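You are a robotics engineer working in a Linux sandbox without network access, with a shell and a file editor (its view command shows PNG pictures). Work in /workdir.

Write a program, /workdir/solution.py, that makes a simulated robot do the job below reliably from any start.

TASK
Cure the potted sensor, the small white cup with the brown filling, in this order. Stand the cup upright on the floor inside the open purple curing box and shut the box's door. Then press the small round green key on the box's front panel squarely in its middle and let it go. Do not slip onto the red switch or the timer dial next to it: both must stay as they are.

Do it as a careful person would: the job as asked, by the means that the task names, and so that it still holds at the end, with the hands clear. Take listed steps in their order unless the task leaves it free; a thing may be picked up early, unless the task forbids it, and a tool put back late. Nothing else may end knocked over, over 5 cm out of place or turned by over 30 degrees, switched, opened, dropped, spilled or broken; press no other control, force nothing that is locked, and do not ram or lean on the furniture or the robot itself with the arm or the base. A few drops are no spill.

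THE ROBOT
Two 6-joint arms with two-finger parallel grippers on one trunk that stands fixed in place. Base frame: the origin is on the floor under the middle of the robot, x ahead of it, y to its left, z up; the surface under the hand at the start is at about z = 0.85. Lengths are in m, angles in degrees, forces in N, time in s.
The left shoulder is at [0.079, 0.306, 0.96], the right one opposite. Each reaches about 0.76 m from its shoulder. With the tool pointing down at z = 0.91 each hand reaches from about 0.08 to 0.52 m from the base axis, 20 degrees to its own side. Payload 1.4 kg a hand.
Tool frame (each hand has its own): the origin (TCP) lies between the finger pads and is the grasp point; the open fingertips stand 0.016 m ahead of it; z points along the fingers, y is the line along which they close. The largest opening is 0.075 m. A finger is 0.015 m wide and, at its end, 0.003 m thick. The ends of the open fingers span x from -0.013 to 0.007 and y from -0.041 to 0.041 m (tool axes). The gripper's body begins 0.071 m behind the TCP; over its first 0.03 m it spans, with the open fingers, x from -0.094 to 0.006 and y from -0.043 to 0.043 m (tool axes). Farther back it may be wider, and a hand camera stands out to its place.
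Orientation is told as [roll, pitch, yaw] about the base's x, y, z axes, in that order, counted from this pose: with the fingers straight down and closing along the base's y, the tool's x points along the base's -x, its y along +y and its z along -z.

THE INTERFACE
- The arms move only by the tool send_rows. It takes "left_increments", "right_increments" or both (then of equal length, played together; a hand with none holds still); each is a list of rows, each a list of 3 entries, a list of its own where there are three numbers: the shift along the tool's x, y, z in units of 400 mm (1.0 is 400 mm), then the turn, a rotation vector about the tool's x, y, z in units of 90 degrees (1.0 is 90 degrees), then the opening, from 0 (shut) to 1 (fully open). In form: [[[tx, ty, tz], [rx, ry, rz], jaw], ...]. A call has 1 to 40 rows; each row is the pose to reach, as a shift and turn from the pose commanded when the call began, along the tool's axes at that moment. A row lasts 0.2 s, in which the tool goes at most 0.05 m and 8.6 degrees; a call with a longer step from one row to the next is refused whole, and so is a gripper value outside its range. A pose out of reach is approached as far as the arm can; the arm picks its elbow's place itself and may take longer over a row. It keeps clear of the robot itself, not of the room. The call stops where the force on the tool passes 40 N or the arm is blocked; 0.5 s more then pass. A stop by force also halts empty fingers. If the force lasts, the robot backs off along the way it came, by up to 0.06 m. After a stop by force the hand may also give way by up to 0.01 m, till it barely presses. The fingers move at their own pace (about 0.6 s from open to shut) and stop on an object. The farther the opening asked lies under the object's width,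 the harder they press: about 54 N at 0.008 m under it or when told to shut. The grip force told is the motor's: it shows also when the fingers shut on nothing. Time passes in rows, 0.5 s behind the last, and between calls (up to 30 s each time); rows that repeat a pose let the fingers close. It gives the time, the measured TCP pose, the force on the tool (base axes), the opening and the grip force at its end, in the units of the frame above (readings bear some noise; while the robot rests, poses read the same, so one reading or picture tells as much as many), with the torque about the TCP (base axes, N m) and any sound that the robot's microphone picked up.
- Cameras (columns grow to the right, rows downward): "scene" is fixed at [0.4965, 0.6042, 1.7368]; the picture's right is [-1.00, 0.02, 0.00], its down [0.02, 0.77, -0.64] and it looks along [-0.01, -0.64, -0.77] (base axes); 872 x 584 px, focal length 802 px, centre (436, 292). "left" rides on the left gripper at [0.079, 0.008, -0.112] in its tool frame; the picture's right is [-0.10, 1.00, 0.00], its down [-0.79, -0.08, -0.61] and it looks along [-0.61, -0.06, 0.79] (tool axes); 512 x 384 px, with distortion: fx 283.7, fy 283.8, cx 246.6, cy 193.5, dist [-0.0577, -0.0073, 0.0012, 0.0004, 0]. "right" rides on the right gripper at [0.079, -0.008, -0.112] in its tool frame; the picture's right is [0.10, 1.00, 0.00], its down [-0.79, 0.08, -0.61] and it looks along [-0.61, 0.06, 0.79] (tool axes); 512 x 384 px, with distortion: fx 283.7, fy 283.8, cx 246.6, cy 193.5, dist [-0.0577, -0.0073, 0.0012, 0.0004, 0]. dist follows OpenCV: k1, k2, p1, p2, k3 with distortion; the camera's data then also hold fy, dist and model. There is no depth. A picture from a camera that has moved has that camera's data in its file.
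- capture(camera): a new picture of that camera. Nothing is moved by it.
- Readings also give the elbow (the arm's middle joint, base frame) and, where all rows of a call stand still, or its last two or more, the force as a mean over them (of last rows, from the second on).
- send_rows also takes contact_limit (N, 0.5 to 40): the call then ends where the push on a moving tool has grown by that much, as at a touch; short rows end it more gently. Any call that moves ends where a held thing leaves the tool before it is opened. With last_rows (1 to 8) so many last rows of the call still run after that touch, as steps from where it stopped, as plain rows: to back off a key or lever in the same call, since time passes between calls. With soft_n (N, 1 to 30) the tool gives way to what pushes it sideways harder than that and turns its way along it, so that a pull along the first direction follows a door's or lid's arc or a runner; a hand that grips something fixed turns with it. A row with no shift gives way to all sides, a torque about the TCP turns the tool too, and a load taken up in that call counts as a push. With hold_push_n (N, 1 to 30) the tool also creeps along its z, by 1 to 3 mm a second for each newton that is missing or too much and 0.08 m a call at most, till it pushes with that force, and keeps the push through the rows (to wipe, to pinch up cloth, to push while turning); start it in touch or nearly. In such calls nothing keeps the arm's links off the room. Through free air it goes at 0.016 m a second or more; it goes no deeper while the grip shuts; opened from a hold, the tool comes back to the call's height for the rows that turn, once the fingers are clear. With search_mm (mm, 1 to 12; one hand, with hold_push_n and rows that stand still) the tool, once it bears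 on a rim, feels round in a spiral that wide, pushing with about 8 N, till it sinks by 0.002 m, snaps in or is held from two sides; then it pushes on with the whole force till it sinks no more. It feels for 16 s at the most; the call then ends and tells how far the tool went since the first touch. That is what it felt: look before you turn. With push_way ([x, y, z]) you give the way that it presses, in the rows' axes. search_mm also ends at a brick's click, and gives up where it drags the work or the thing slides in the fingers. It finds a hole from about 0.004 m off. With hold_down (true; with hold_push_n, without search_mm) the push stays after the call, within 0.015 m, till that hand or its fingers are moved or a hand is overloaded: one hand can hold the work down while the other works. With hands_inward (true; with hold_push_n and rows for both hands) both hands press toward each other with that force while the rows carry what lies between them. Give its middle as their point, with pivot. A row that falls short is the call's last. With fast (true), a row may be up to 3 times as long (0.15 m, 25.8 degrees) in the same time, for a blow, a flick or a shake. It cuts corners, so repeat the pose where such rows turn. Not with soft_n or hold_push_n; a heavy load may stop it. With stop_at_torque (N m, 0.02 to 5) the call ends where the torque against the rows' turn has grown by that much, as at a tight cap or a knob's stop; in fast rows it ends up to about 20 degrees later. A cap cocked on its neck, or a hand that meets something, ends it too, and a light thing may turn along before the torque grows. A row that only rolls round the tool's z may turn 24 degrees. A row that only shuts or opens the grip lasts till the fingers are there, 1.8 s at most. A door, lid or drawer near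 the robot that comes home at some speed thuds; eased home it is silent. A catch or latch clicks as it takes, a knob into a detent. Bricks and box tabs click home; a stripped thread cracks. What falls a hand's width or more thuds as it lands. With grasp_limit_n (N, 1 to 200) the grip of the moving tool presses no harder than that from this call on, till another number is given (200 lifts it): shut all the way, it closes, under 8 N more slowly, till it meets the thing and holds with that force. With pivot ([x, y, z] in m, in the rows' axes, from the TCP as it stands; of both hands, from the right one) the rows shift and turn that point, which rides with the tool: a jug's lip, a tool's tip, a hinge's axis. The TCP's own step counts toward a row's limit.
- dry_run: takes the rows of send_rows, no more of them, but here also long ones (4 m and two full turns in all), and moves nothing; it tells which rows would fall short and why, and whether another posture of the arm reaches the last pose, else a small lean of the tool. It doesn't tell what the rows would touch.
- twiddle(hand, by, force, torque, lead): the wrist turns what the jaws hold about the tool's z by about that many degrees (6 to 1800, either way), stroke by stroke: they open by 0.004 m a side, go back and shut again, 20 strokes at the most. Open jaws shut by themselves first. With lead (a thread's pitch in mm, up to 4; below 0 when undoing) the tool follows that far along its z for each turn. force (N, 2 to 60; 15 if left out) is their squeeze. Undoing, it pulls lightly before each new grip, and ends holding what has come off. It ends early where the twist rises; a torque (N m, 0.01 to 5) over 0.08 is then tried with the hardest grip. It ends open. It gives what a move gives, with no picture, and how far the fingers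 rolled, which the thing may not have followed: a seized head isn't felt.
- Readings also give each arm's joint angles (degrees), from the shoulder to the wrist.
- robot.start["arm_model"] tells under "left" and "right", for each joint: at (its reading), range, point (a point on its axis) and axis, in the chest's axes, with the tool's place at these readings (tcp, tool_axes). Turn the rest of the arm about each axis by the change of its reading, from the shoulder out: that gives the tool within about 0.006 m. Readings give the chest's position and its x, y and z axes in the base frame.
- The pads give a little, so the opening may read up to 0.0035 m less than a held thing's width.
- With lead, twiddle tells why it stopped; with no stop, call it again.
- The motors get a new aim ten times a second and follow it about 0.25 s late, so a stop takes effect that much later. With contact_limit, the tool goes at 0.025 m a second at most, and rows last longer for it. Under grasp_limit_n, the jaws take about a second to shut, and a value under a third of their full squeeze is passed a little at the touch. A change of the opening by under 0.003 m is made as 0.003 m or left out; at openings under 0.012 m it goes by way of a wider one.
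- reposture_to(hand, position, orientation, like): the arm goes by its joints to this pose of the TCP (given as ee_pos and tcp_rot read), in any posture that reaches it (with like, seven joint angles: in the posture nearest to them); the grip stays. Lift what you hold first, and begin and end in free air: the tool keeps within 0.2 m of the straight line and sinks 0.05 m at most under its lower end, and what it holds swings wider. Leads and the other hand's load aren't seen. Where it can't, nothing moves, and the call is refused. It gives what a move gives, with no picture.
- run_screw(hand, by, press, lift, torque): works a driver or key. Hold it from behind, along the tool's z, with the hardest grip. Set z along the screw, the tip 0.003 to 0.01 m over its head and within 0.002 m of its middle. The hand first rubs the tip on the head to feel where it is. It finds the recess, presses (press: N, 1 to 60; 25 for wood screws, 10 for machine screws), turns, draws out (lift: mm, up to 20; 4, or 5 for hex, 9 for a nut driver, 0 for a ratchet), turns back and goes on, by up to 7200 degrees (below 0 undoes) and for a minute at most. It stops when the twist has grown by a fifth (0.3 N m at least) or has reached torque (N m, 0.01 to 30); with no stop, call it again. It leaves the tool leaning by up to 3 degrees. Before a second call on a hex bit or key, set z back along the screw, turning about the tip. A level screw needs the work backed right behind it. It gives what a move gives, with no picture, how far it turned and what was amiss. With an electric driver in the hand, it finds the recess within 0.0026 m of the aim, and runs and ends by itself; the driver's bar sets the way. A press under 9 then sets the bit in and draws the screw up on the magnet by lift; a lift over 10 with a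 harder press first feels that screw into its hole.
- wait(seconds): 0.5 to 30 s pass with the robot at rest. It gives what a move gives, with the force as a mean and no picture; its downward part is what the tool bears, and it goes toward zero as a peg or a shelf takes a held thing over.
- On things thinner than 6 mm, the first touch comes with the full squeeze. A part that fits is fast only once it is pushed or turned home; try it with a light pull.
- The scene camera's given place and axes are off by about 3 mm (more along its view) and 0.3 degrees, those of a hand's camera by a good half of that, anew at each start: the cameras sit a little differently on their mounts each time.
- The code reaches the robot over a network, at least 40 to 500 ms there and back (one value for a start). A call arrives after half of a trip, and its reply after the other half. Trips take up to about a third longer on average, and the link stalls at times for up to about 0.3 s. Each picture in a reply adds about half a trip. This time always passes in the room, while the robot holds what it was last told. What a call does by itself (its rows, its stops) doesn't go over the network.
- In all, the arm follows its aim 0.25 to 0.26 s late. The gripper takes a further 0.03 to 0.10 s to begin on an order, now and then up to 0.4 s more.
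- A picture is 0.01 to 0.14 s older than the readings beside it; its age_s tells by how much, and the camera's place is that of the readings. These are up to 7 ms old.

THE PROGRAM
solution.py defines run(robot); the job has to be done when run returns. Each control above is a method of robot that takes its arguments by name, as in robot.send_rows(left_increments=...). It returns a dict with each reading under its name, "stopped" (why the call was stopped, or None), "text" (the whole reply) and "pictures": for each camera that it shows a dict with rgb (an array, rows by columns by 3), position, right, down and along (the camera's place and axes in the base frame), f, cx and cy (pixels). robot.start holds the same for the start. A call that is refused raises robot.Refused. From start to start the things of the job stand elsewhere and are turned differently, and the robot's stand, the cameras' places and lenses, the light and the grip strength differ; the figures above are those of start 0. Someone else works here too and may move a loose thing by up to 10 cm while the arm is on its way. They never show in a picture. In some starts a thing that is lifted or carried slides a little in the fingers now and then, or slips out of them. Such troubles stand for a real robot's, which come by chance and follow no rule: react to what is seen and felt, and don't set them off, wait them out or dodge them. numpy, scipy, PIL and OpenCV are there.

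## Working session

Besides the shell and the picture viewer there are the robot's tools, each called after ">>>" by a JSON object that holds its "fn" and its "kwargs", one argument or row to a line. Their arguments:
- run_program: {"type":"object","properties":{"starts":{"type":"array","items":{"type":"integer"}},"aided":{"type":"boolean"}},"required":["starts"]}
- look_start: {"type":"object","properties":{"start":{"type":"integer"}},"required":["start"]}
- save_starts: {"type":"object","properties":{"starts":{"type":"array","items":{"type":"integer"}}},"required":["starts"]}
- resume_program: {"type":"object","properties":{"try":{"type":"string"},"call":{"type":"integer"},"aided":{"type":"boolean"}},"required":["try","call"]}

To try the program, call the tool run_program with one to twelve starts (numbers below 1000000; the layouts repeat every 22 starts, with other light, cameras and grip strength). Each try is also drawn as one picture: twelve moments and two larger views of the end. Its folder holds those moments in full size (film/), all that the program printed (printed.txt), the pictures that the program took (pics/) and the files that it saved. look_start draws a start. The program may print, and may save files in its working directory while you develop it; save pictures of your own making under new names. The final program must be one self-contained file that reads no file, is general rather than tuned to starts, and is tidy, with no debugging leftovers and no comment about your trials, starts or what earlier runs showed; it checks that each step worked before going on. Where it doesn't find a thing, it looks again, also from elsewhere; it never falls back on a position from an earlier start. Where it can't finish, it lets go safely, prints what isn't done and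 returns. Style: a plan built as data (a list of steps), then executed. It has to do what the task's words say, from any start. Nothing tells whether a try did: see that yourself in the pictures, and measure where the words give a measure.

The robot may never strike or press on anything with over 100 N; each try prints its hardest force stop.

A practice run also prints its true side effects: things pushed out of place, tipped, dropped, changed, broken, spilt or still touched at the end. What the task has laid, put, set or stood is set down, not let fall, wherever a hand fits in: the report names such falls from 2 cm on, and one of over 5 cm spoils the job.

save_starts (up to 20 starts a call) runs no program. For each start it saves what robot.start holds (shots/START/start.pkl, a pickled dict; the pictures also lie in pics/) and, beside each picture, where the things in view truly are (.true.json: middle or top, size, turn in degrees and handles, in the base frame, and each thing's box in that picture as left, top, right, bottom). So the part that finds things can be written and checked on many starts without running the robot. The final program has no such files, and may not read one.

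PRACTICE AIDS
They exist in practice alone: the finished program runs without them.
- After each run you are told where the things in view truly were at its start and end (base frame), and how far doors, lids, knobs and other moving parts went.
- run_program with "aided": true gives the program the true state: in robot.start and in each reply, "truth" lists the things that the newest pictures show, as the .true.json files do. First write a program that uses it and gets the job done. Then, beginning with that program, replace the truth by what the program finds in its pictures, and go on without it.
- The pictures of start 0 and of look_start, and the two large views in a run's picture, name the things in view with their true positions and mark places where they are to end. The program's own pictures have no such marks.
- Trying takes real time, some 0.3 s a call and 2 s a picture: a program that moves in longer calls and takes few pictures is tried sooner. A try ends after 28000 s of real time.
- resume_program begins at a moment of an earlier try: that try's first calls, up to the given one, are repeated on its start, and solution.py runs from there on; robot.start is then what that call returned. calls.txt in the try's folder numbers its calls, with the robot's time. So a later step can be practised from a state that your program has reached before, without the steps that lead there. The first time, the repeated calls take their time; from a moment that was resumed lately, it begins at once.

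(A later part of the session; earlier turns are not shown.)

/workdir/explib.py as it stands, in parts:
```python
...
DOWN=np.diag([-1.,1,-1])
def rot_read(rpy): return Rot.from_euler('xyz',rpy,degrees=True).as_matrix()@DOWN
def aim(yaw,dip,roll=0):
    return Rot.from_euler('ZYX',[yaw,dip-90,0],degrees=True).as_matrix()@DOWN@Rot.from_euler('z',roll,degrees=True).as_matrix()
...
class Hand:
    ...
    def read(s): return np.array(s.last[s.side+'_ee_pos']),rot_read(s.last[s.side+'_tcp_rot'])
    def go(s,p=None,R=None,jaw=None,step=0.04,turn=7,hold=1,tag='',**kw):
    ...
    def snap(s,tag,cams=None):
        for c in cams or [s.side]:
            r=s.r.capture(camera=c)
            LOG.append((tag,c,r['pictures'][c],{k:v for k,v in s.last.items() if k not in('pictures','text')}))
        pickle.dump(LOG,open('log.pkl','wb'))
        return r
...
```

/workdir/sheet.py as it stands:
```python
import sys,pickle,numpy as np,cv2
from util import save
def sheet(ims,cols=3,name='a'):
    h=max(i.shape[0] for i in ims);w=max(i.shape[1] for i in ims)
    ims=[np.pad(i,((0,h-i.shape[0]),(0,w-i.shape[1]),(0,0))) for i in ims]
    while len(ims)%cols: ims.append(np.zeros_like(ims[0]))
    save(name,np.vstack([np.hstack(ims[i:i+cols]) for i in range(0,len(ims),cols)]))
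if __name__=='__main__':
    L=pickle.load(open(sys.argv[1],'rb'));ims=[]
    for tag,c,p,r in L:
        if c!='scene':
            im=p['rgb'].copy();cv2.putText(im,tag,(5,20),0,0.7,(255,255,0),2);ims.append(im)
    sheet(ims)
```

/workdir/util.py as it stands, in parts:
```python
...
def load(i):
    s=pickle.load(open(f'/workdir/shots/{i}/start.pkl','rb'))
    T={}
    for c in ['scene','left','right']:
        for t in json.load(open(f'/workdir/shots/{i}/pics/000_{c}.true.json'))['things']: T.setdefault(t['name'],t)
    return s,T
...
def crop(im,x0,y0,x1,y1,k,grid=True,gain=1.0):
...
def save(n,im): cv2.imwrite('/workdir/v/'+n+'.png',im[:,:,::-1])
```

View /workdir/v/a.png

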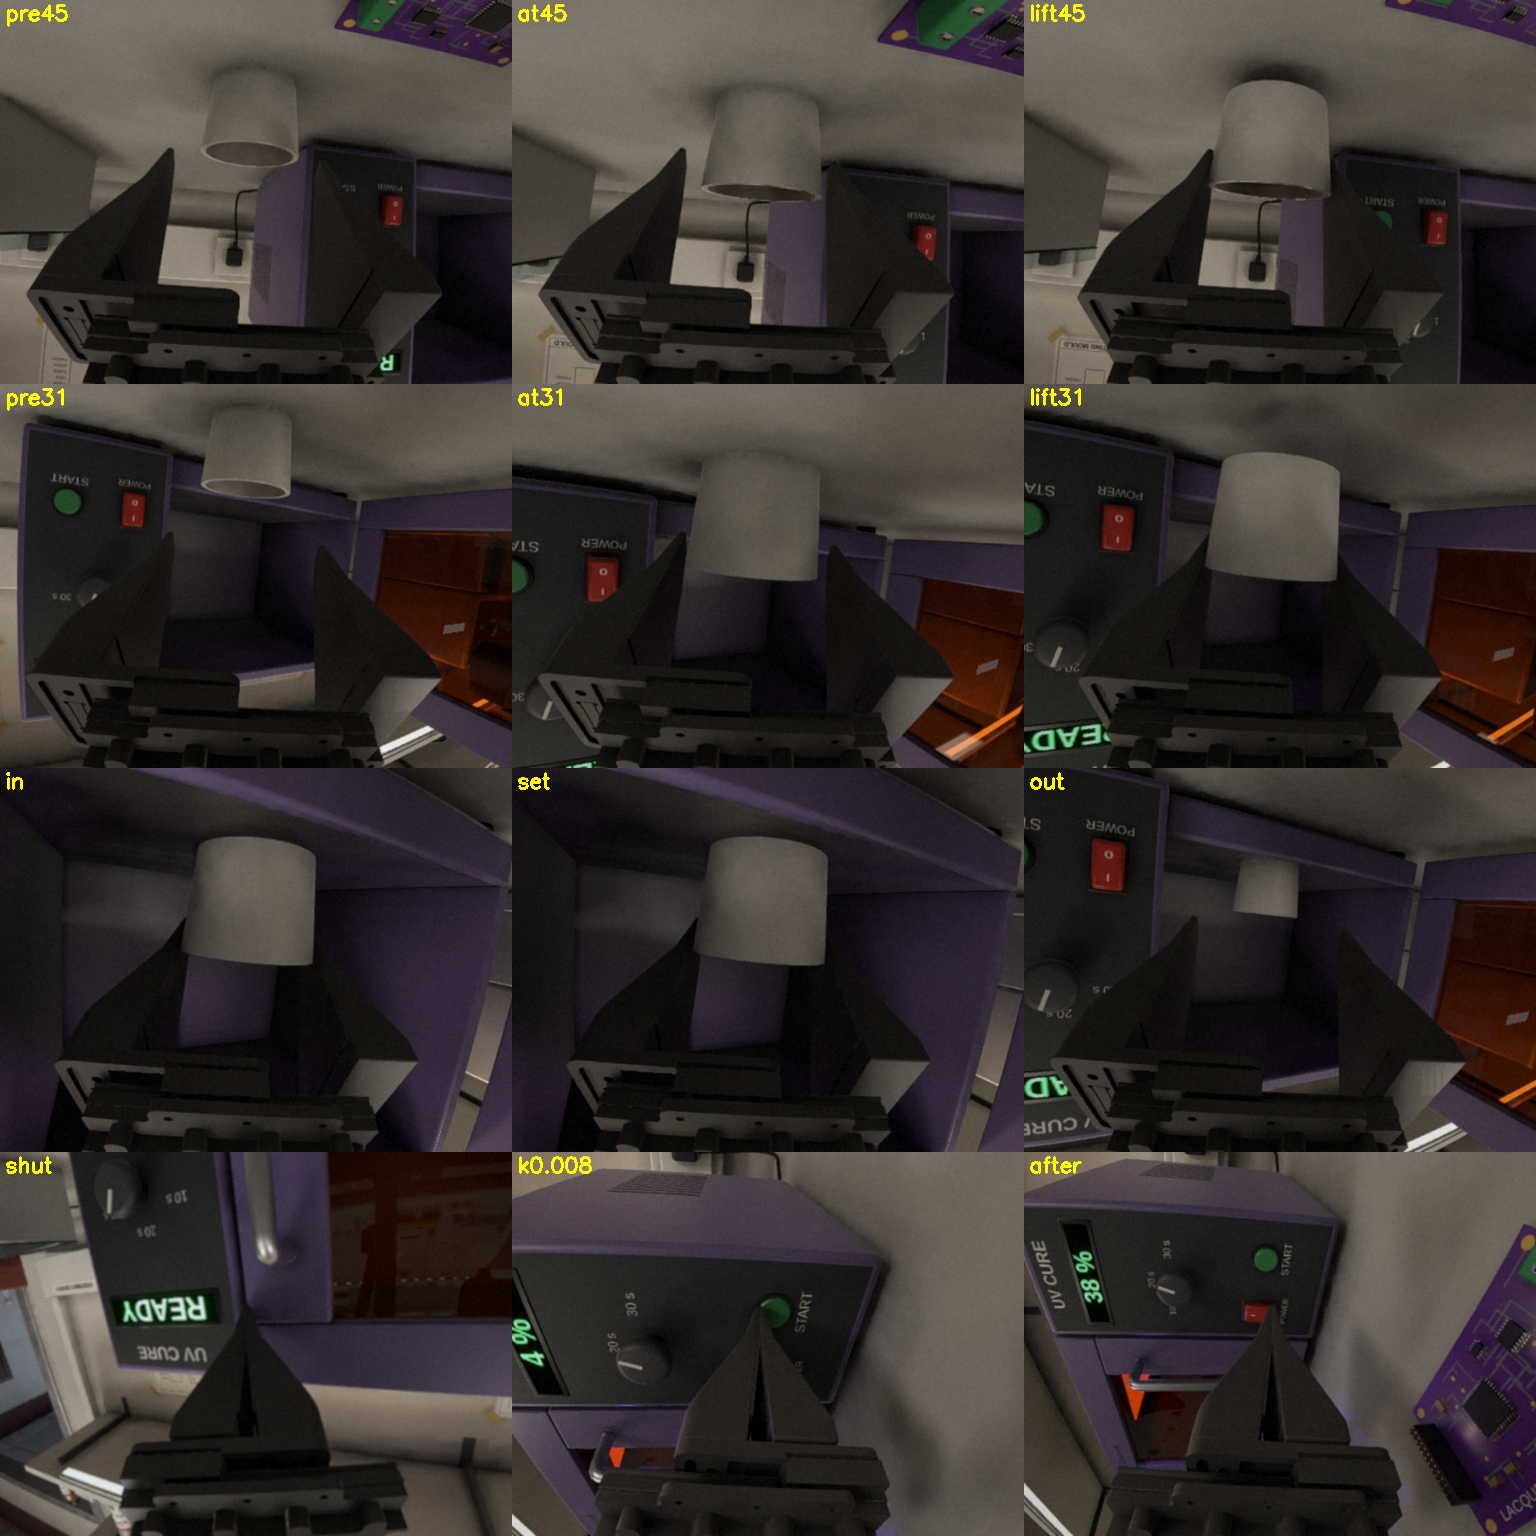

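```bash
cd /workdir; cat > e3.py <<'E'
def run(robot):
    h=Hand(robot,'right');l=Hand(robot,'left');rec=[]
    def rpy(R): return list(Rot.from_matrix(R@DOWN).as_euler('xyz',degrees=True))
    h.go(h.p+[-0.02,0,0.08],jaw=0)
    for P,R in (([0.52,-0.19,0.96],aim(0,8,-90)),([0.55,-0.06,0.95],aim(25,31))):
        h.go(P,R)
        r=robot.reposture_to(hand='right',position=list(h.p),orientation=rpy(h.R)); print(r['stopped'],r['right_ee_pos'],r['right_tcp_rot'],rpy(h.R))
        for ax in range(3):
            for sg,n in ((1,5),(-1,8),(1,3)):
                for k in range(n):
                    r=h.go(h.p+np.eye(3)[ax]*sg*0.005,hold=0); rec.append((h.p,h.R,*h.read(),r['right_joint angles']))
    pickle.dump(rec,open('rec.pkl','wb'))
    h.go([0.38,-0.15,1.1],aim(30,10))
    l.go(jaw=1,hold=3); l.go(l.p+[-0.04,0,0.1]); l.go([0.3,0.25,1.17],aim(-20,15)); l.go([0.30,0.02,1.17],aim(-60,25))
    h.go([0.34,-0.05,1.12],aim(30,0)); l.snap('tip');h.snap('own')
    h.go([0.34,-0.05,1.12],aim(30,0,60)); l.snap('tip2',['left','scene'])
E
cat explib.py e3.py > solution.py
```

```text
(no output)
```

>>> {"fn": "run_program", "kwargs": {
  "starts": [12,19]
}}

```text
start 12: the program ran to its end; ended at 129 s after 112 calls; force stops 0; side effects: none; picture: runs/006_start12/film.png
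truly, at the start (base frame, m): potted sensor cup middle [0.573, -0.296, 0.873], turned -27.0 degrees; curing box door middle [0.504, 0.143, 0.976], turned to 90.0 degrees (shut 0.0, open 110.0); curing box start key middle [0.63, -0.177, 0.912], slid to -0.0 (shut 0.0, open 0.003); curing box power switch middle [0.628, -0.13, 0.912], turned to 7.0 degrees (shut -7.0, open 7.0); curing box timer dial middle [0.619, -0.155, 0.978], turned to 20.0 degrees (shut -70.0, open 70.0); loaded board middle [0.48, 0.27, 0.851], turned -90.0 degrees; lacquered board middle [0.47, -0.2, 0.856], turned -90.0 degrees; reflow oven start key middle [0.568, 0.43, 1.03], slid to -0.0 (shut 0.0, open 0.003); reflow oven drawer middle [0.621, 0.56, 0.909], slid to 0.0 (shut 0.0, open 0.23); vacuum chamber lid middle [0.718, -0.57, 0.97], turned to -0.0 degrees (shut 0.0, open 100.0)
truly, at the end (base frame, m): potted sensor cup middle [0.573, -0.296, 0.873], turned -27.0 degrees; curing box floor top [0.76, 0.018, 0.885], turned -90.0 degrees; curing box door middle [0.504, 0.143, 0.976], turned to 90.0 degrees (shut 0.0, open 110.0); curing box start key middle [0.63, -0.177, 0.912], slid to -0.0 (shut 0.0, open 0.003); curing box power switch middle [0.628, -0.13, 0.912], turned to 7.0 degrees (shut -7.0, open 7.0); curing box timer dial middle [0.619, -0.155, 0.978], turned to 20.0 degrees (shut -70.0, open 70.0); lacquered board middle [0.47, -0.2, 0.856], turned -90.0 degrees; loaded board middle [0.48, 0.27, 0.851], turned -90.0 degrees
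truly, parts that move: curing box door turns from 0 (shut) to 110 (open) degrees: 90 at the start, 90 to 90 on the way, 90 at the end; curing box start key slides from 0 (shut) to 3 (open) mm: -0 at the start, -0 to -0 on the way, -0 at the end; curing box power switch turns from -7 (shut) to 7 (open) degrees: 7 at the start, 7 to 7 on the way, 7 at the end; curing box timer dial turns from -70 (shut) to 70 (open) degrees: 20 at the start, 20 to 20 on the way, 20 at the end; reflow oven start key slides from 0 (shut) to 3 (open) mm: -0 at the start, -0 to -0 on the way, -0 at the end; reflow oven drawer slides from 0 (shut) to 230 (open) mm: 0 at the start, 0 to 0 on the way, 0 at the end; vacuum chamber lid turns from 0 (shut) to 100 (open) degrees: -0 at the start, -0 to -0 on the way, -0 at the end
1, -3.1] open 0.0 39.2 stop None []
 right t 99.8 cmd [ 0.55  -0.06   0.975] err mm [ -0.8  -0.9 -10.1] deg [-0.5  0.9  0.4] F [1.3, -0.4, -2.6] open 0.0 38.5 stop None []
 right t 100.8 cmd [ 0.55 -0.06  0.97] err mm [-0.5 -0.6 -5.1] deg [-0.5  0.8  0.4] F [1.6, 0.2, -0.2] open 0.0 40.0 stop None []
 right t 101.9 cmd [ 0.55  -0.06   0.965] err mm [ 0.   0.1 -1.3] deg [-0.3  0.3  0.4] F [3.0, 1.3, 0.7] open 0.0 39.0 stop None []
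 right t 102.9 cmd [ 0.55 -0.06  0.96] err mm [-0.3 -0.2  1.2] deg [-0.2  0.1  0.3] F [3.5, 0.7, 0.9] open 0.0 39.5 stop None []
 right t 104.0 cmd [ 0.55  -0.06   0.955] err mm [0.5 0.2 4.7] deg [-0.  -0.2  0.3] F [0.9, 0.1, 3.0] open 0.0 38.9 stop None []
 right t 105.0 cmd [ 0.55 -0.06  0.95] err mm [0.  0.2 7.2] deg [ 0.1 -0.5  0.3] F [-0.5, -0.2, 2.1] open 0.0 38.9 stop None []
 right t 106.0 cmd [ 0.55  -0.06   0.945] err mm [0.4 0.4 7.3] deg [ 0.1 -0.4  0.3] F [0.5, -0.1, 1.3] open 0.0 38.9 stop None []
 right t 107.2 cmd [ 0.55 -0.06  0.94] err mm [ 0.8 -0.1  6.5] deg [ 0.1 -0.4  0.3] F [0.3, 0.3, 2.4] open 0.0 39.2 stop None []
 right t 108.2 cmd [ 0.55  -0.06   0.935] err mm [0.8 0.7 7.2] deg [ 0.1 -0.4  0.3] F [1.2, -0.4, 1.3] open 0.0 39.2 stop None []
 right t 109.2 cmd [ 0.55 -0.06  0.94] err mm [0.9 0.2 2.4] deg [ 0.1 -0.4  0.3] F [-0.4, -0.8, 0.5] open 0.0 39.2 stop None []
 right t 110.3 cmd [ 0.55  -0.06   0.945] err mm [-0.9 -1.  -4.9] deg [-0.3  0.3  0.3] F [-0.2, -0.8, -1.3] open 0.0 38.9 stop None []
 right t 111.3 cmd [ 0.55 -0.06  0.95] err mm [-1.7 -0.7 -8.8] deg [-0.5  0.8  0.3] F [-0.6, -0.9, -3.4] open 0.0 38.9 stop None []
 right t 113.7 cmd [ 0.38 -0.15  1.1 ] err mm [1.8 2.1 4.5] deg [ 0.3 -0.6  0. ] F [1.0, 1.4, 1.2] open 0.0 39.4 stop None []
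 left t 115.4 cmd [0.398  0.2996 0.8856] err mm [0.1 0.1 0. ] deg [0. 0. 0.] F [0.7, 0.3, -0.2] open 0.0749 0.1 stop None []
 left t 117.0 cmd [0.358  0.2996 0.9856] err mm [-0.2 -0.1 -4.5] deg [0.  0.7 0. ] F [-2.3, 0.9, -3.6] open 0.0749 0.1 stop None []
 left t 120.2 cmd [0.3  0.25 1.17] err mm [-1.9 -0.1  1. ] deg [ 0.2  0.1 -0.2] F [-0.7, 0.6, 2.6] open 0.0749 0.1 stop None []
 left t 122.5 cmd [0.3  0.02 1.17] err mm [-0.3  1.6 -2.3] deg [-0.2  0.2  0.5] F [-2.3, 1.9, -3.5] open 0.0749 0.1 stop None []
 right t 124.1 cmd [ 0.34 -0.05  1.12] err mm [-1.   0.   1.8] deg [0.1 0.  0.2] F [0.0, -1.9, 1.5] open 0.0 39.0 stop None []
 right t 127.9 cmd [ 0.34 -0.05  1.12] err mm [ 0.9  0.5 -0.8] deg [-0.7  0.  -0.4] F [0.4, 1.0, 0.1] open 0.0 38.7 stop None []

start 19: the program ran to its end; ended at 110 s after 112 calls; force stops 0; side effects: none; picture: runs/006_start19/film.png
truly, at the start (base frame, m): potted sensor cup middle [0.597, -0.263, 0.873], turned 174.0 degrees; curing box floor top [0.76, 0.018, 0.885], turned -90.0 degrees; curing box door middle [0.504, 0.143, 0.976], turned to 90.0 degrees (shut 0.0, open 110.0); curing box start key middle [0.63, -0.177, 0.912], slid to -0.0 (shut 0.0, open 0.003); curing box power switch middle [0.628, -0.13, 0.912], turned to 7.0 degrees (shut -7.0, open 7.0); curing box timer dial middle [0.619, -0.155, 0.978], turned to 20.0 degrees (shut -70.0, open 70.0); loaded board middle [0.48, 0.27, 0.851], turned -90.0 degrees; lacquered board middle [0.47, -0.2, 0.856], turned -90.0 degrees; reflow oven start key middle [0.568, 0.43, 1.03], slid to -0.0 (shut 0.0, open 0.003); reflow oven drawer middle [0.621, 0.56, 0.909], slid to 0.0 (shut 0.0, open 0.23); vacuum chamber lid middle [0.718, -0.57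, 0.97], turned to -0.0 degrees (shut 0.0, open 100.0)
truly, at the end (base frame, m): potted sensor cup middle [0.597, -0.263, 0.873], turned 174.0 degrees; curing box floor top [0.76, 0.018, 0.885], turned -90.0 degrees; curing box door middle [0.504, 0.143, 0.976], turned to 90.0 degrees (shut 0.0, open 110.0); curing box start key middle [0.63, -0.177, 0.912], slid to -0.0 (shut 0.0, open 0.003); curing box power switch middle [0.628, -0.13, 0.912], turned to 7.0 degrees (shut -7.0, open 7.0); curing box timer dial middle [0.619, -0.155, 0.978], turned to 20.0 degrees (shut -70.0, open 70.0); lacquered board middle [0.47, -0.2, 0.856], turned -90.0 degrees; loaded board middle [0.48, 0.27, 0.851], turned -90.0 degrees
truly, parts that move: curing box door turns from 0 (shut) to 110 (open) degrees: 90 at the start, 90 to 90 on the way, 90 at the end; curing box start key slides from 0 (shut) to 3 (open) mm: -0 at the start, -0 to -0 on the way, -0 at the end; curing box power switch turns from -7 (shut) to 7 (open) degrees: 7 at the start, 7 to 7 on the way, 7 at the end; curing box timer dial turns from -70 (shut) to 70 (open) degrees: 20 at the start, 20 to 20 on the way, 20 at the end; reflow oven start key slides from 0 (shut) to 3 (open) mm: -0 at the start, -0 to -0 on the way, -0 at the end; reflow oven drawer slides from 0 (shut) to 230 (open) mm: 0 at the start, 0 to 0 on the way, 0 at the end; vacuum chamber lid turns from 0 (shut) to 100 (open) degrees: -0 at the start, -0 to -0 on the way, -0 at the end
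-0.7, -3.0] open 0.0 36.2 stop None []
 right t 84.5 cmd [ 0.55  -0.06   0.975] err mm [ -0.3  -1.1 -10.8] deg [-0.4  0.7  0.2] F [1.6, 0.5, -3.2] open 0.0 35.8 stop None []
 right t 85.3 cmd [ 0.55 -0.06  0.97] err mm [ 0.6 -0.6 -5.3] deg [-0.3  0.4  0.2] F [2.6, 0.4, -0.7] open 0.0 35.8 stop None []
 right t 86.2 cmd [ 0.55  -0.06   0.965] err mm [ 1.1 -0.6 -0.8] deg [-0.1  0.2  0.1] F [4.2, 1.3, 0.6] open 0.0 35.7 stop None []
 right t 87.1 cmd [ 0.55 -0.06  0.96] err mm [ 0.6 -0.2  2. ] deg [ 0.1 -0.2  0.2] F [4.8, 2.8, 1.8] open 0.0 35.9 stop None []
 right t 87.9 cmd [ 0.55  -0.06   0.955] err mm [ 0.6 -0.3  5.1] deg [ 0.2 -0.4  0.2] F [4.2, 1.9, 1.5] open 0.0 36.0 stop None []
 right t 88.8 cmd [ 0.55 -0.06  0.95] err mm [1.  0.2 7.6] deg [ 0.3 -0.6  0.2] F [0.5, -0.5, 3.1] open 0.0 35.9 stop None []
 right t 89.6 cmd [ 0.55  -0.06   0.945] err mm [ 0.4 -0.3  6.9] deg [ 0.3 -0.5  0.2] F [-0.4, -0.2, 2.2] open 0.0 35.7 stop None []
 right t 90.6 cmd [ 0.55 -0.06  0.94] err mm [0.2 0.  7.3] deg [ 0.3 -0.5  0.2] F [0.9, -0.6, 1.7] open 0.0 36.1 stop None []
 right t 91.5 cmd [ 0.55  -0.06   0.935] err mm [ 1.1 -0.1  7.2] deg [ 0.3 -0.5  0.2] F [-0.8, -0.7, 2.3] open 0.0 35.8 stop None []
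 right t 92.4 cmd [ 0.55 -0.06  0.94] err mm [ 1.  -0.3  2.3] deg [ 0.2 -0.5  0.2] F [-0.8, -1.2, 0.4] open 0.0 35.9 stop None []
 right t 93.2 cmd [ 0.55  -0.06   0.945] err mm [-1.1 -0.7 -5. ] deg [-0.2  0.2  0.2] F [-1.4, -1.7, -1.8] open 0.0 35.8 stop None []
 right t 94.1 cmd [ 0.55 -0.06  0.95] err mm [-1.7 -1.2 -9.4] deg [-0.4  0.7  0.2] F [0.4, -0.2, -2.0] open 0.0 36.0 stop None []
 right t 96.4 cmd [ 0.38 -0.15  1.1 ] err mm [2.6 1.3 4.7] deg [ 0.4 -0.3 -0.1] F [1.3, 1.6, 1.5] open 0.0 35.7 stop None []
 left t 97.8 cmd [0.3978 0.3019 0.8853] err mm [-0.1  0.   0. ] deg [0. 0. 0.] F [-0.3, 1.0, -0.2] open 0.075 0.0 stop None []
 left t 99.3 cmd [0.3578 0.3019 0.9853] err mm [-2.5 -0.2 -4.8] deg [ 0.   0.8 -0. ] F [-0.7, -0.3, -1.6] open 0.075 0.1 stop None []
 left t 102.4 cmd [0.3  0.25 1.17] err mm [-0.5  0.6 -0.9] deg [ 0.4  0.3 -0. ] F [-0.4, -0.2, 0.9] open 0.075 0.1 stop None []
 left t 104.5 cmd [0.3  0.02 1.17] err mm [ 0.5 -0.2 -1.3] deg [-0.   0.3  0.8] F [-0.3, 0.5, 0.2] open 0.075 0.0 stop None []
 right t 105.9 cmd [ 0.34 -0.05  1.12] err mm [0.9 0.1 1. ] deg [0.3 0.2 0. ] F [-0.7, -0.2, 3.4] open 0.0 35.8 stop None []
 right t 109.0 cmd [ 0.34 -0.05  1.12] err mm [ 0.7  1.3 -0.1] deg [-0.5  0.  -0.4] F [1.1, 1.8, 0.8] open 0.0 35.9 stop None []
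```

```bash
cd /workdir; cat > kin.py <<'E'
import numpy as np,pickle,sys
from explib import *
def joints(p,R,base=np.array([0.06,-0.3,0.96]),L1=0.264,L2=0.2522,L3=0.0741,wr=np.array([-0.0444,0,-0.1662])):
    W=p+R@wr-base;h=np.arctan2(W[1],W[0]);u=np.array([np.cos(h),np.sin(h),0]);n=np.array([-u[1],u[0],0]);z=R[:,2]
    e3=np.arctan2(z[2],z@u);l=u*np.cos(e3)+np.array([0,0,np.sin(e3)]);up=np.cross(l,n)
    y5=np.arcsin(z@n);r6=np.arctan2(R[:,1]@up,-R[:,0]@up)
    J=W-l*L3-u*0.02;d=np.linalg.norm(J);c=(d*d-L1*L1-L2*L2)/(2*L1*L2);b=np.arccos(np.clip(c,-1,1))
    e1=np.arctan2(J[2],J@u)+np.arctan2(L2*np.sin(b),L1+L2*np.cos(b))
    return np.degrees([h,e1,b,e1-b-e3,y5,r6])
if __name__=='__main__':
  import matplotlib; matplotlib.use('Agg'); import matplotlib.pyplot as plt
  fig,ax=plt.subplots(6,1,figsize=(14,11))
  for f in sys.argv[1:]:
    rec=pickle.load(open(f,'rb'))
    C=np.array([joints(r[0],r[1]) for r in rec]);M=np.array([joints(r[2],r[3]) for r in rec]);Q=np.array([r[4] for r in rec])[:,[0,1,3,4,5,6]]
    print((Q-M*[1,-1,1,1,-1,1]).mean(0).round(2),(Q-M*[1,-1,1,1,-1,1]).std(0).round(2))
    for j in range(6): ax[j].plot(C[:,j]-M[:,j],'.-');ax[j].plot(np.clip(np.diff(M[:,j],prepend=M[0,j]),-1,1),'k:',lw=.7);ax[j].grid(True)
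  plt.tight_layout();plt.savefig('v/a.png',dpi=80)
E
python3 kin.py runs/006_start12/rec.pkl runs/006_start19/rec.pkl; grep -v cmd runs/006_start12/printed.txt | head -4;  python3 - <<'E'
import pickle,cv2,sys
sys.path.insert(0,'/workdir')
from util import *
from sheet import sheet
L=pickle.load(open('/workdir/runs/006_start12/log.pkl','rb'));ims=[]
for tag,c,p,r in L:
    if c!='scene': ims.append(crop(p['rgb'],0,0,512,384,1.3,True,1.8))
sheet(ims,3,'b')
E
```

```text
None [0.5201, -0.1895, 0.9644] [-82.5, -0.6, 89.9] [np.float64(-82.00000000000001), np.float64(-1.2722218725854067e-14), np.float64(90.0)]
None [0.5489, -0.0601, 0.9537] [-0.9, -59.4, 25.6] [np.float64(6.3611093629270335e-15), np.float64(-58.99999999999999), np.float64(24.999999999999993)]Traceback (most recent call last):
  File "/workdir/kin.py", line 11, in <module>
    import matplotlib; matplotlib.use('Agg'); import matplotlib.pyplot as plt
    ^^^^^^^^^^^^^^^^^
ModuleNotFoundError: No module named 'matplotlib'
```

View /workdir/v/a.png

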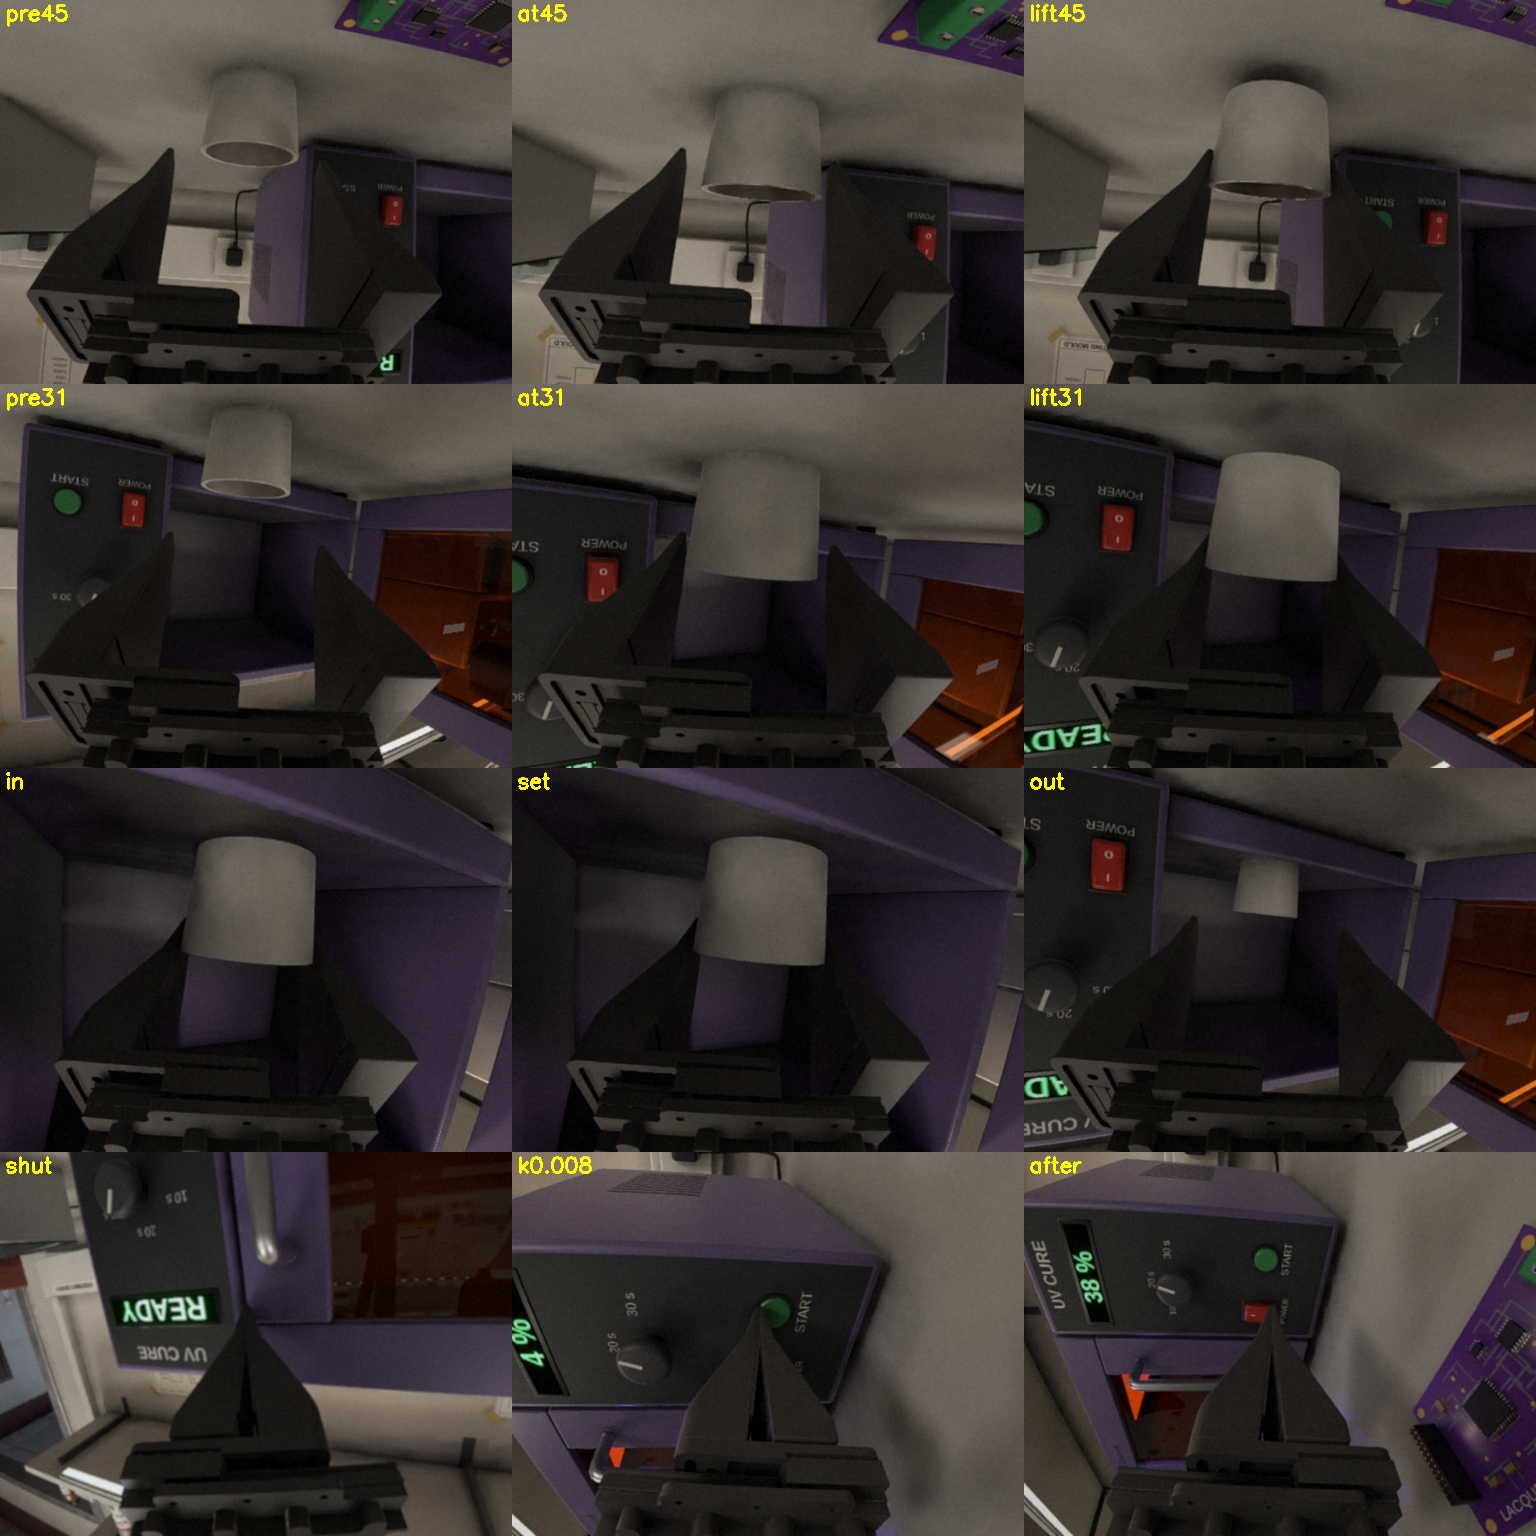

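View /workdir/v/b.png

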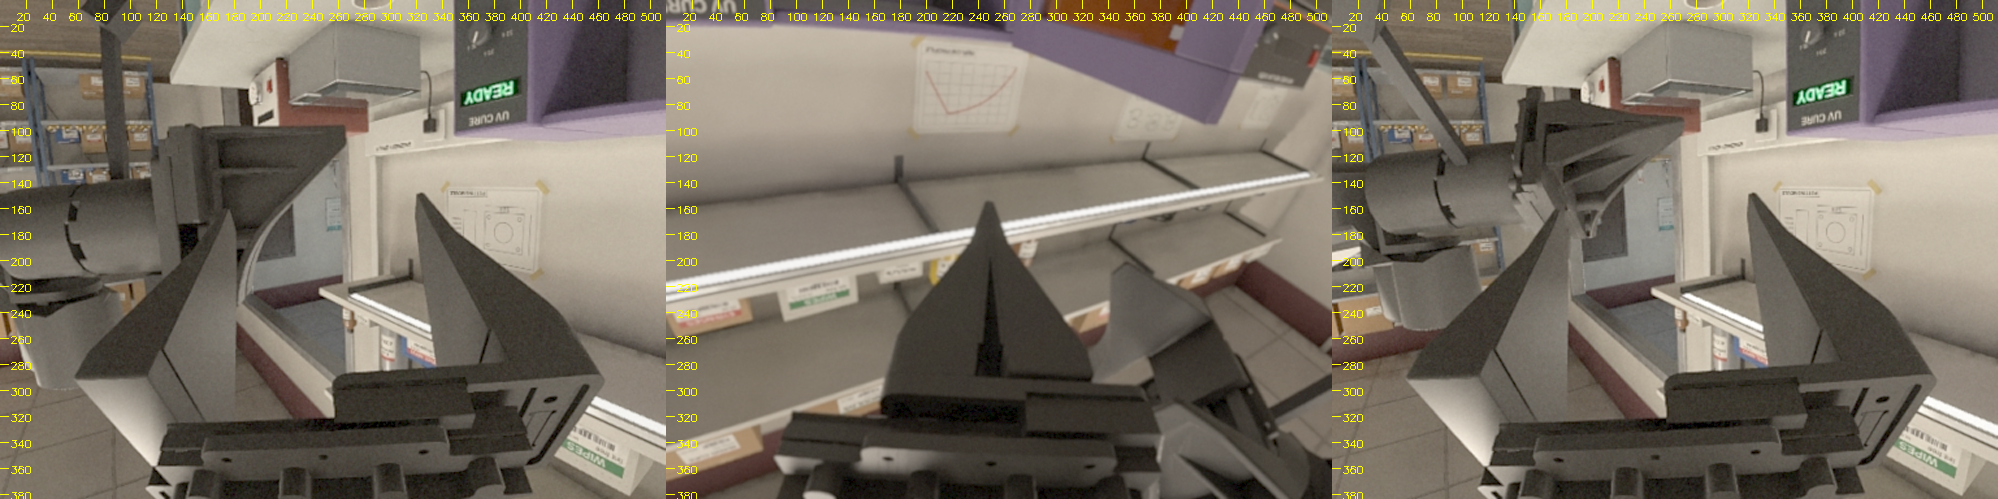

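```bash
cd /workdir; python3 - <<'E'
from kin import *
np.set_printoptions(linewidth=200,suppress=True,precision=2)
for f in ['runs/006_start12/rec.pkl','runs/006_start19/rec.pkl']:
    rec=pickle.load(open(f,'rb'))
    C=np.array([joints(r[0],r[1]) for r in rec]);M=np.array([joints(r[2],r[3]) for r in rec]);Q=np.array([r[4] for r in rec])[:,[0,1,3,4,5,6]]
    X=Q-M*[1,-1,1,1,-1,1];print(X.mean(0),X.std(0))
    for sl in (slice(0,48),slice(48,96)):
        lead=(C-M)[sl][1:];dm=np.diff(M[sl],axis=0)
        for j in range(6):
            up=lead[dm[:,j]>0.25,j];dn=lead[dm[:,j]<-0.25,j]
            f=lambda a:'%5.2f+-%.2f(%d)'%(a.mean(),a.std(),len(a)) if len(a) else '-'
            print(j,'up',f(up),'down',f(dn),'range %.2f %.2f'%(lead[:,j].min(),lead[:,j].max()))
from util import *
p=pickle.load(open('runs/006_start12/log.pkl','rb'))[1][2]
E
```

```text
[ -0.03  89.97  13.84 -13.81  89.98   0.  ] [0.04 0.04 0.05 0.08 0.07 0.04]
0 up  0.16+-0.05(15) down -0.17+-0.07(14) range -0.36 0.26
1 up  0.76+-0.08(15) down -0.54+-0.09(17) range -0.66 1.02
2 up  0.33+-0.12(16) down -0.43+-0.06(14) range -0.61 0.49
3 up  0.62+-0.13(15) down -0.35+-0.13(16) range -0.54 0.86
4 up  0.32+-0.11(12) down -0.33+-0.04(12) range -0.42 0.48
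5 up - down - range -0.49 0.37
0 up  0.12+-0.05(11) down -0.20+-0.06(13) range -0.31 0.22
1 up  0.91+-0.07(11) down -0.60+-0.04(13) range -0.69 1.14
2 up  0.53+-0.11(22) down -0.46+-0.11(18) range -0.64 0.72
3 up  0.26+-0.17(12) down -0.73+-0.15(11) range -0.98 0.52
4 up  0.42+-0.13(10) down -0.17+-0.09(8) range -0.46 0.69
5 up  0.29+-0.03(4) down -0.16+-0.02(6) range -0.24 0.38
[ -0.02  89.97  13.83 -13.8   89.97  -0.01] [0.04 0.05 0.06 0.08 0.06 0.04]
0 up  0.27+-0.09(14) down -0.19+-0.06(12) range -0.31 0.38
1 up  0.68+-0.11(14) down -0.51+-0.13(16) range -0.74 1.02
2 up  0.34+-0.09(17) down -0.40+-0.06(16) range -0.54 0.52
3 up  0.41+-0.20(15) down -0.44+-0.20(15) range -0.93 0.80
4 up  0.29+-0.07(12) down -0.39+-0.11(11) range -0.58 0.47
5 up - down - range -0.30 0.43
0 up  0.22+-0.07(12) down -0.20+-0.06(10) range -0.27 0.36
1 up  0.82+-0.14(12) down -0.68+-0.05(13) range -0.81 1.00
2 up  0.30+-0.18(21) down -0.75+-0.10(18) range -0.91 0.60
3 up  0.70+-0.09(13) down -0.27+-0.15(16) range -0.47 0.88
4 up  0.34+-0.07(9) down -0.32+-0.07(8) range -0.47 0.45
5 up  0.31+-0.04(2) down -0.32+-0.03(5) range -0.38 0.35
```

```bash
cd /workdir; python3 - <<'E'
from util import *
from explib import rot_read
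acc={}
for i in range(40):
    s,T=load(i)
    for side in ('left','right'):
        p=s['pictures'][side];P=np.array(s[side+'_ee_pos']);R=rot_read(s[side+'_tcp_rot'])
        if i<3: print(side,p['f'],p['cx'],p['cy'],p['dist'],np.round(R.T@(p['position']-P),4))
        Y,Z=np.meshgrid(np.arange(-0.07,0.07,0.0002),np.arange(0.025,-0.08,-0.0002))
        W=P+np.stack([np.full_like(Y,0.007),Y,Z],-1).reshape(-1,3)@R.T
        A=np.array([p['right'],p['down'],p['along']]);q=(W-p['position'])@A.T
        u,v=q[:,0]/q[:,2],q[:,1]/q[:,2];k1,k2,p1,p2,_=p['dist'];r=u*u+v*v;k=1+k1*r+k2*r*r
        u,v=u*k+2*p1*u*v+p2*(r+2*u*u),v*k+p1*(r+2*v*v)+2*p2*u*v
        g=cv2.remap(p['rgb'].mean(2).astype(np.float32),(p['cx']+p['f']*u).reshape(Y.shape).astype(np.float32),(p['cy']+p['fy']*v).reshape(Y.shape).astype(np.float32),cv2.INTER_LINEAR)
        acc.setdefault(side,[]).append(g)
ims=[]
for side in acc:
    a=np.array(acc[side]);m=np.median(a,0)
    im=np.repeat(np.clip(m*1.8,0,255).astype(np.uint8)[...,None],3,2).copy()
    for z in np.arange(0.02,-0.08,-0.01): r=int(round((0.025-z)/0.0002));cv2.line(im,(0,r),(699,r),(90,90,0),1);cv2.putText(im,'%d'%round(z*1000),(330,r-2),0,0.4,(255,0,0),1)
    for y in (-0.0375,0.0375): c=int(round((y+0.07)/0.0002));cv2.line(im,(c,0),(c,524),(255,0,0),1)
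    ims.append(im)
    for z in (0.014,0.012,0.008,0.004,0,-0.01,-0.02,-0.03,-0.04,-0.05,-0.06,-0.065):
        row=cv2.GaussianBlur(m,(0,0),2)[int(round((0.025-z)/0.0002))];g=np.gradient(row)
        print(side,z,round(-(np.argmin(g[:160])*0.0002-0.07)-0.0375,4),round((np.argmax(g[540:])+540)*0.0002-0.07-0.0375,4),end=' | ')
    print()
save('a',np.hstack(ims))
E
```

```text
left 283.7 246.6 193.5 [-0.0577 -0.0073  0.0012  0.0004  0.    ] [ 0.079   0.0075 -0.112 ]
right 283.7 246.6 193.5 [-0.0577 -0.0073  0.0012  0.0004  0.    ] [ 0.0789 -0.0084 -0.1124]
left 283.7 246.6 193.5 [-0.0577 -0.0073  0.0012  0.0004  0.    ] [ 0.0791  0.0078 -0.1119]
right 283.7 246.6 193.5 [-0.0577 -0.0073  0.0012  0.0004  0.    ] [ 0.0784 -0.0076 -0.1124]
left 283.7 246.6 193.5 [-0.0577 -0.0073  0.0012  0.0004  0.    ] [ 0.0791  0.0078 -0.112 ]
right 283.7 246.6 193.5 [-0.0577 -0.0073  0.0012  0.0004  0.    ] [ 0.0792 -0.0072 -0.1123]
left 0.014 0.0019 0.0031 | left 0.012 0.0029 0.0031 | left 0.008 0.0041 0.0039 | left 0.004 0.0047 0.0047 | left 0 0.0055 0.0055 | left -0.01 0.0071 0.0073 | left -0.02 0.0105 0.0105 | left -0.03 0.0147 0.0147 | left -0.04 0.0187 0.0189 | left -0.05 0.0231 0.0223 | left -0.06 0.0047 0.0233 | left -0.065 0.0015 0.0233 | 
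right 0.014 0.0029 0.0023 | right 0.012 0.0041 0.0029 | right 0.008 0.0047 0.0037 | right 0.004 0.0049 0.0047 | right 0 0.0061 0.0053 | right -0.01 0.0075 0.0077 | right -0.02 0.0103 0.0105 | right -0.03 0.0151 0.0151 | right -0.04 0.0191 0.0307 | right -0.05 0.0227 0.0227 | right -0.06 0.0231 0.0239 | right -0.065 0.0231 0.0213 | 
```

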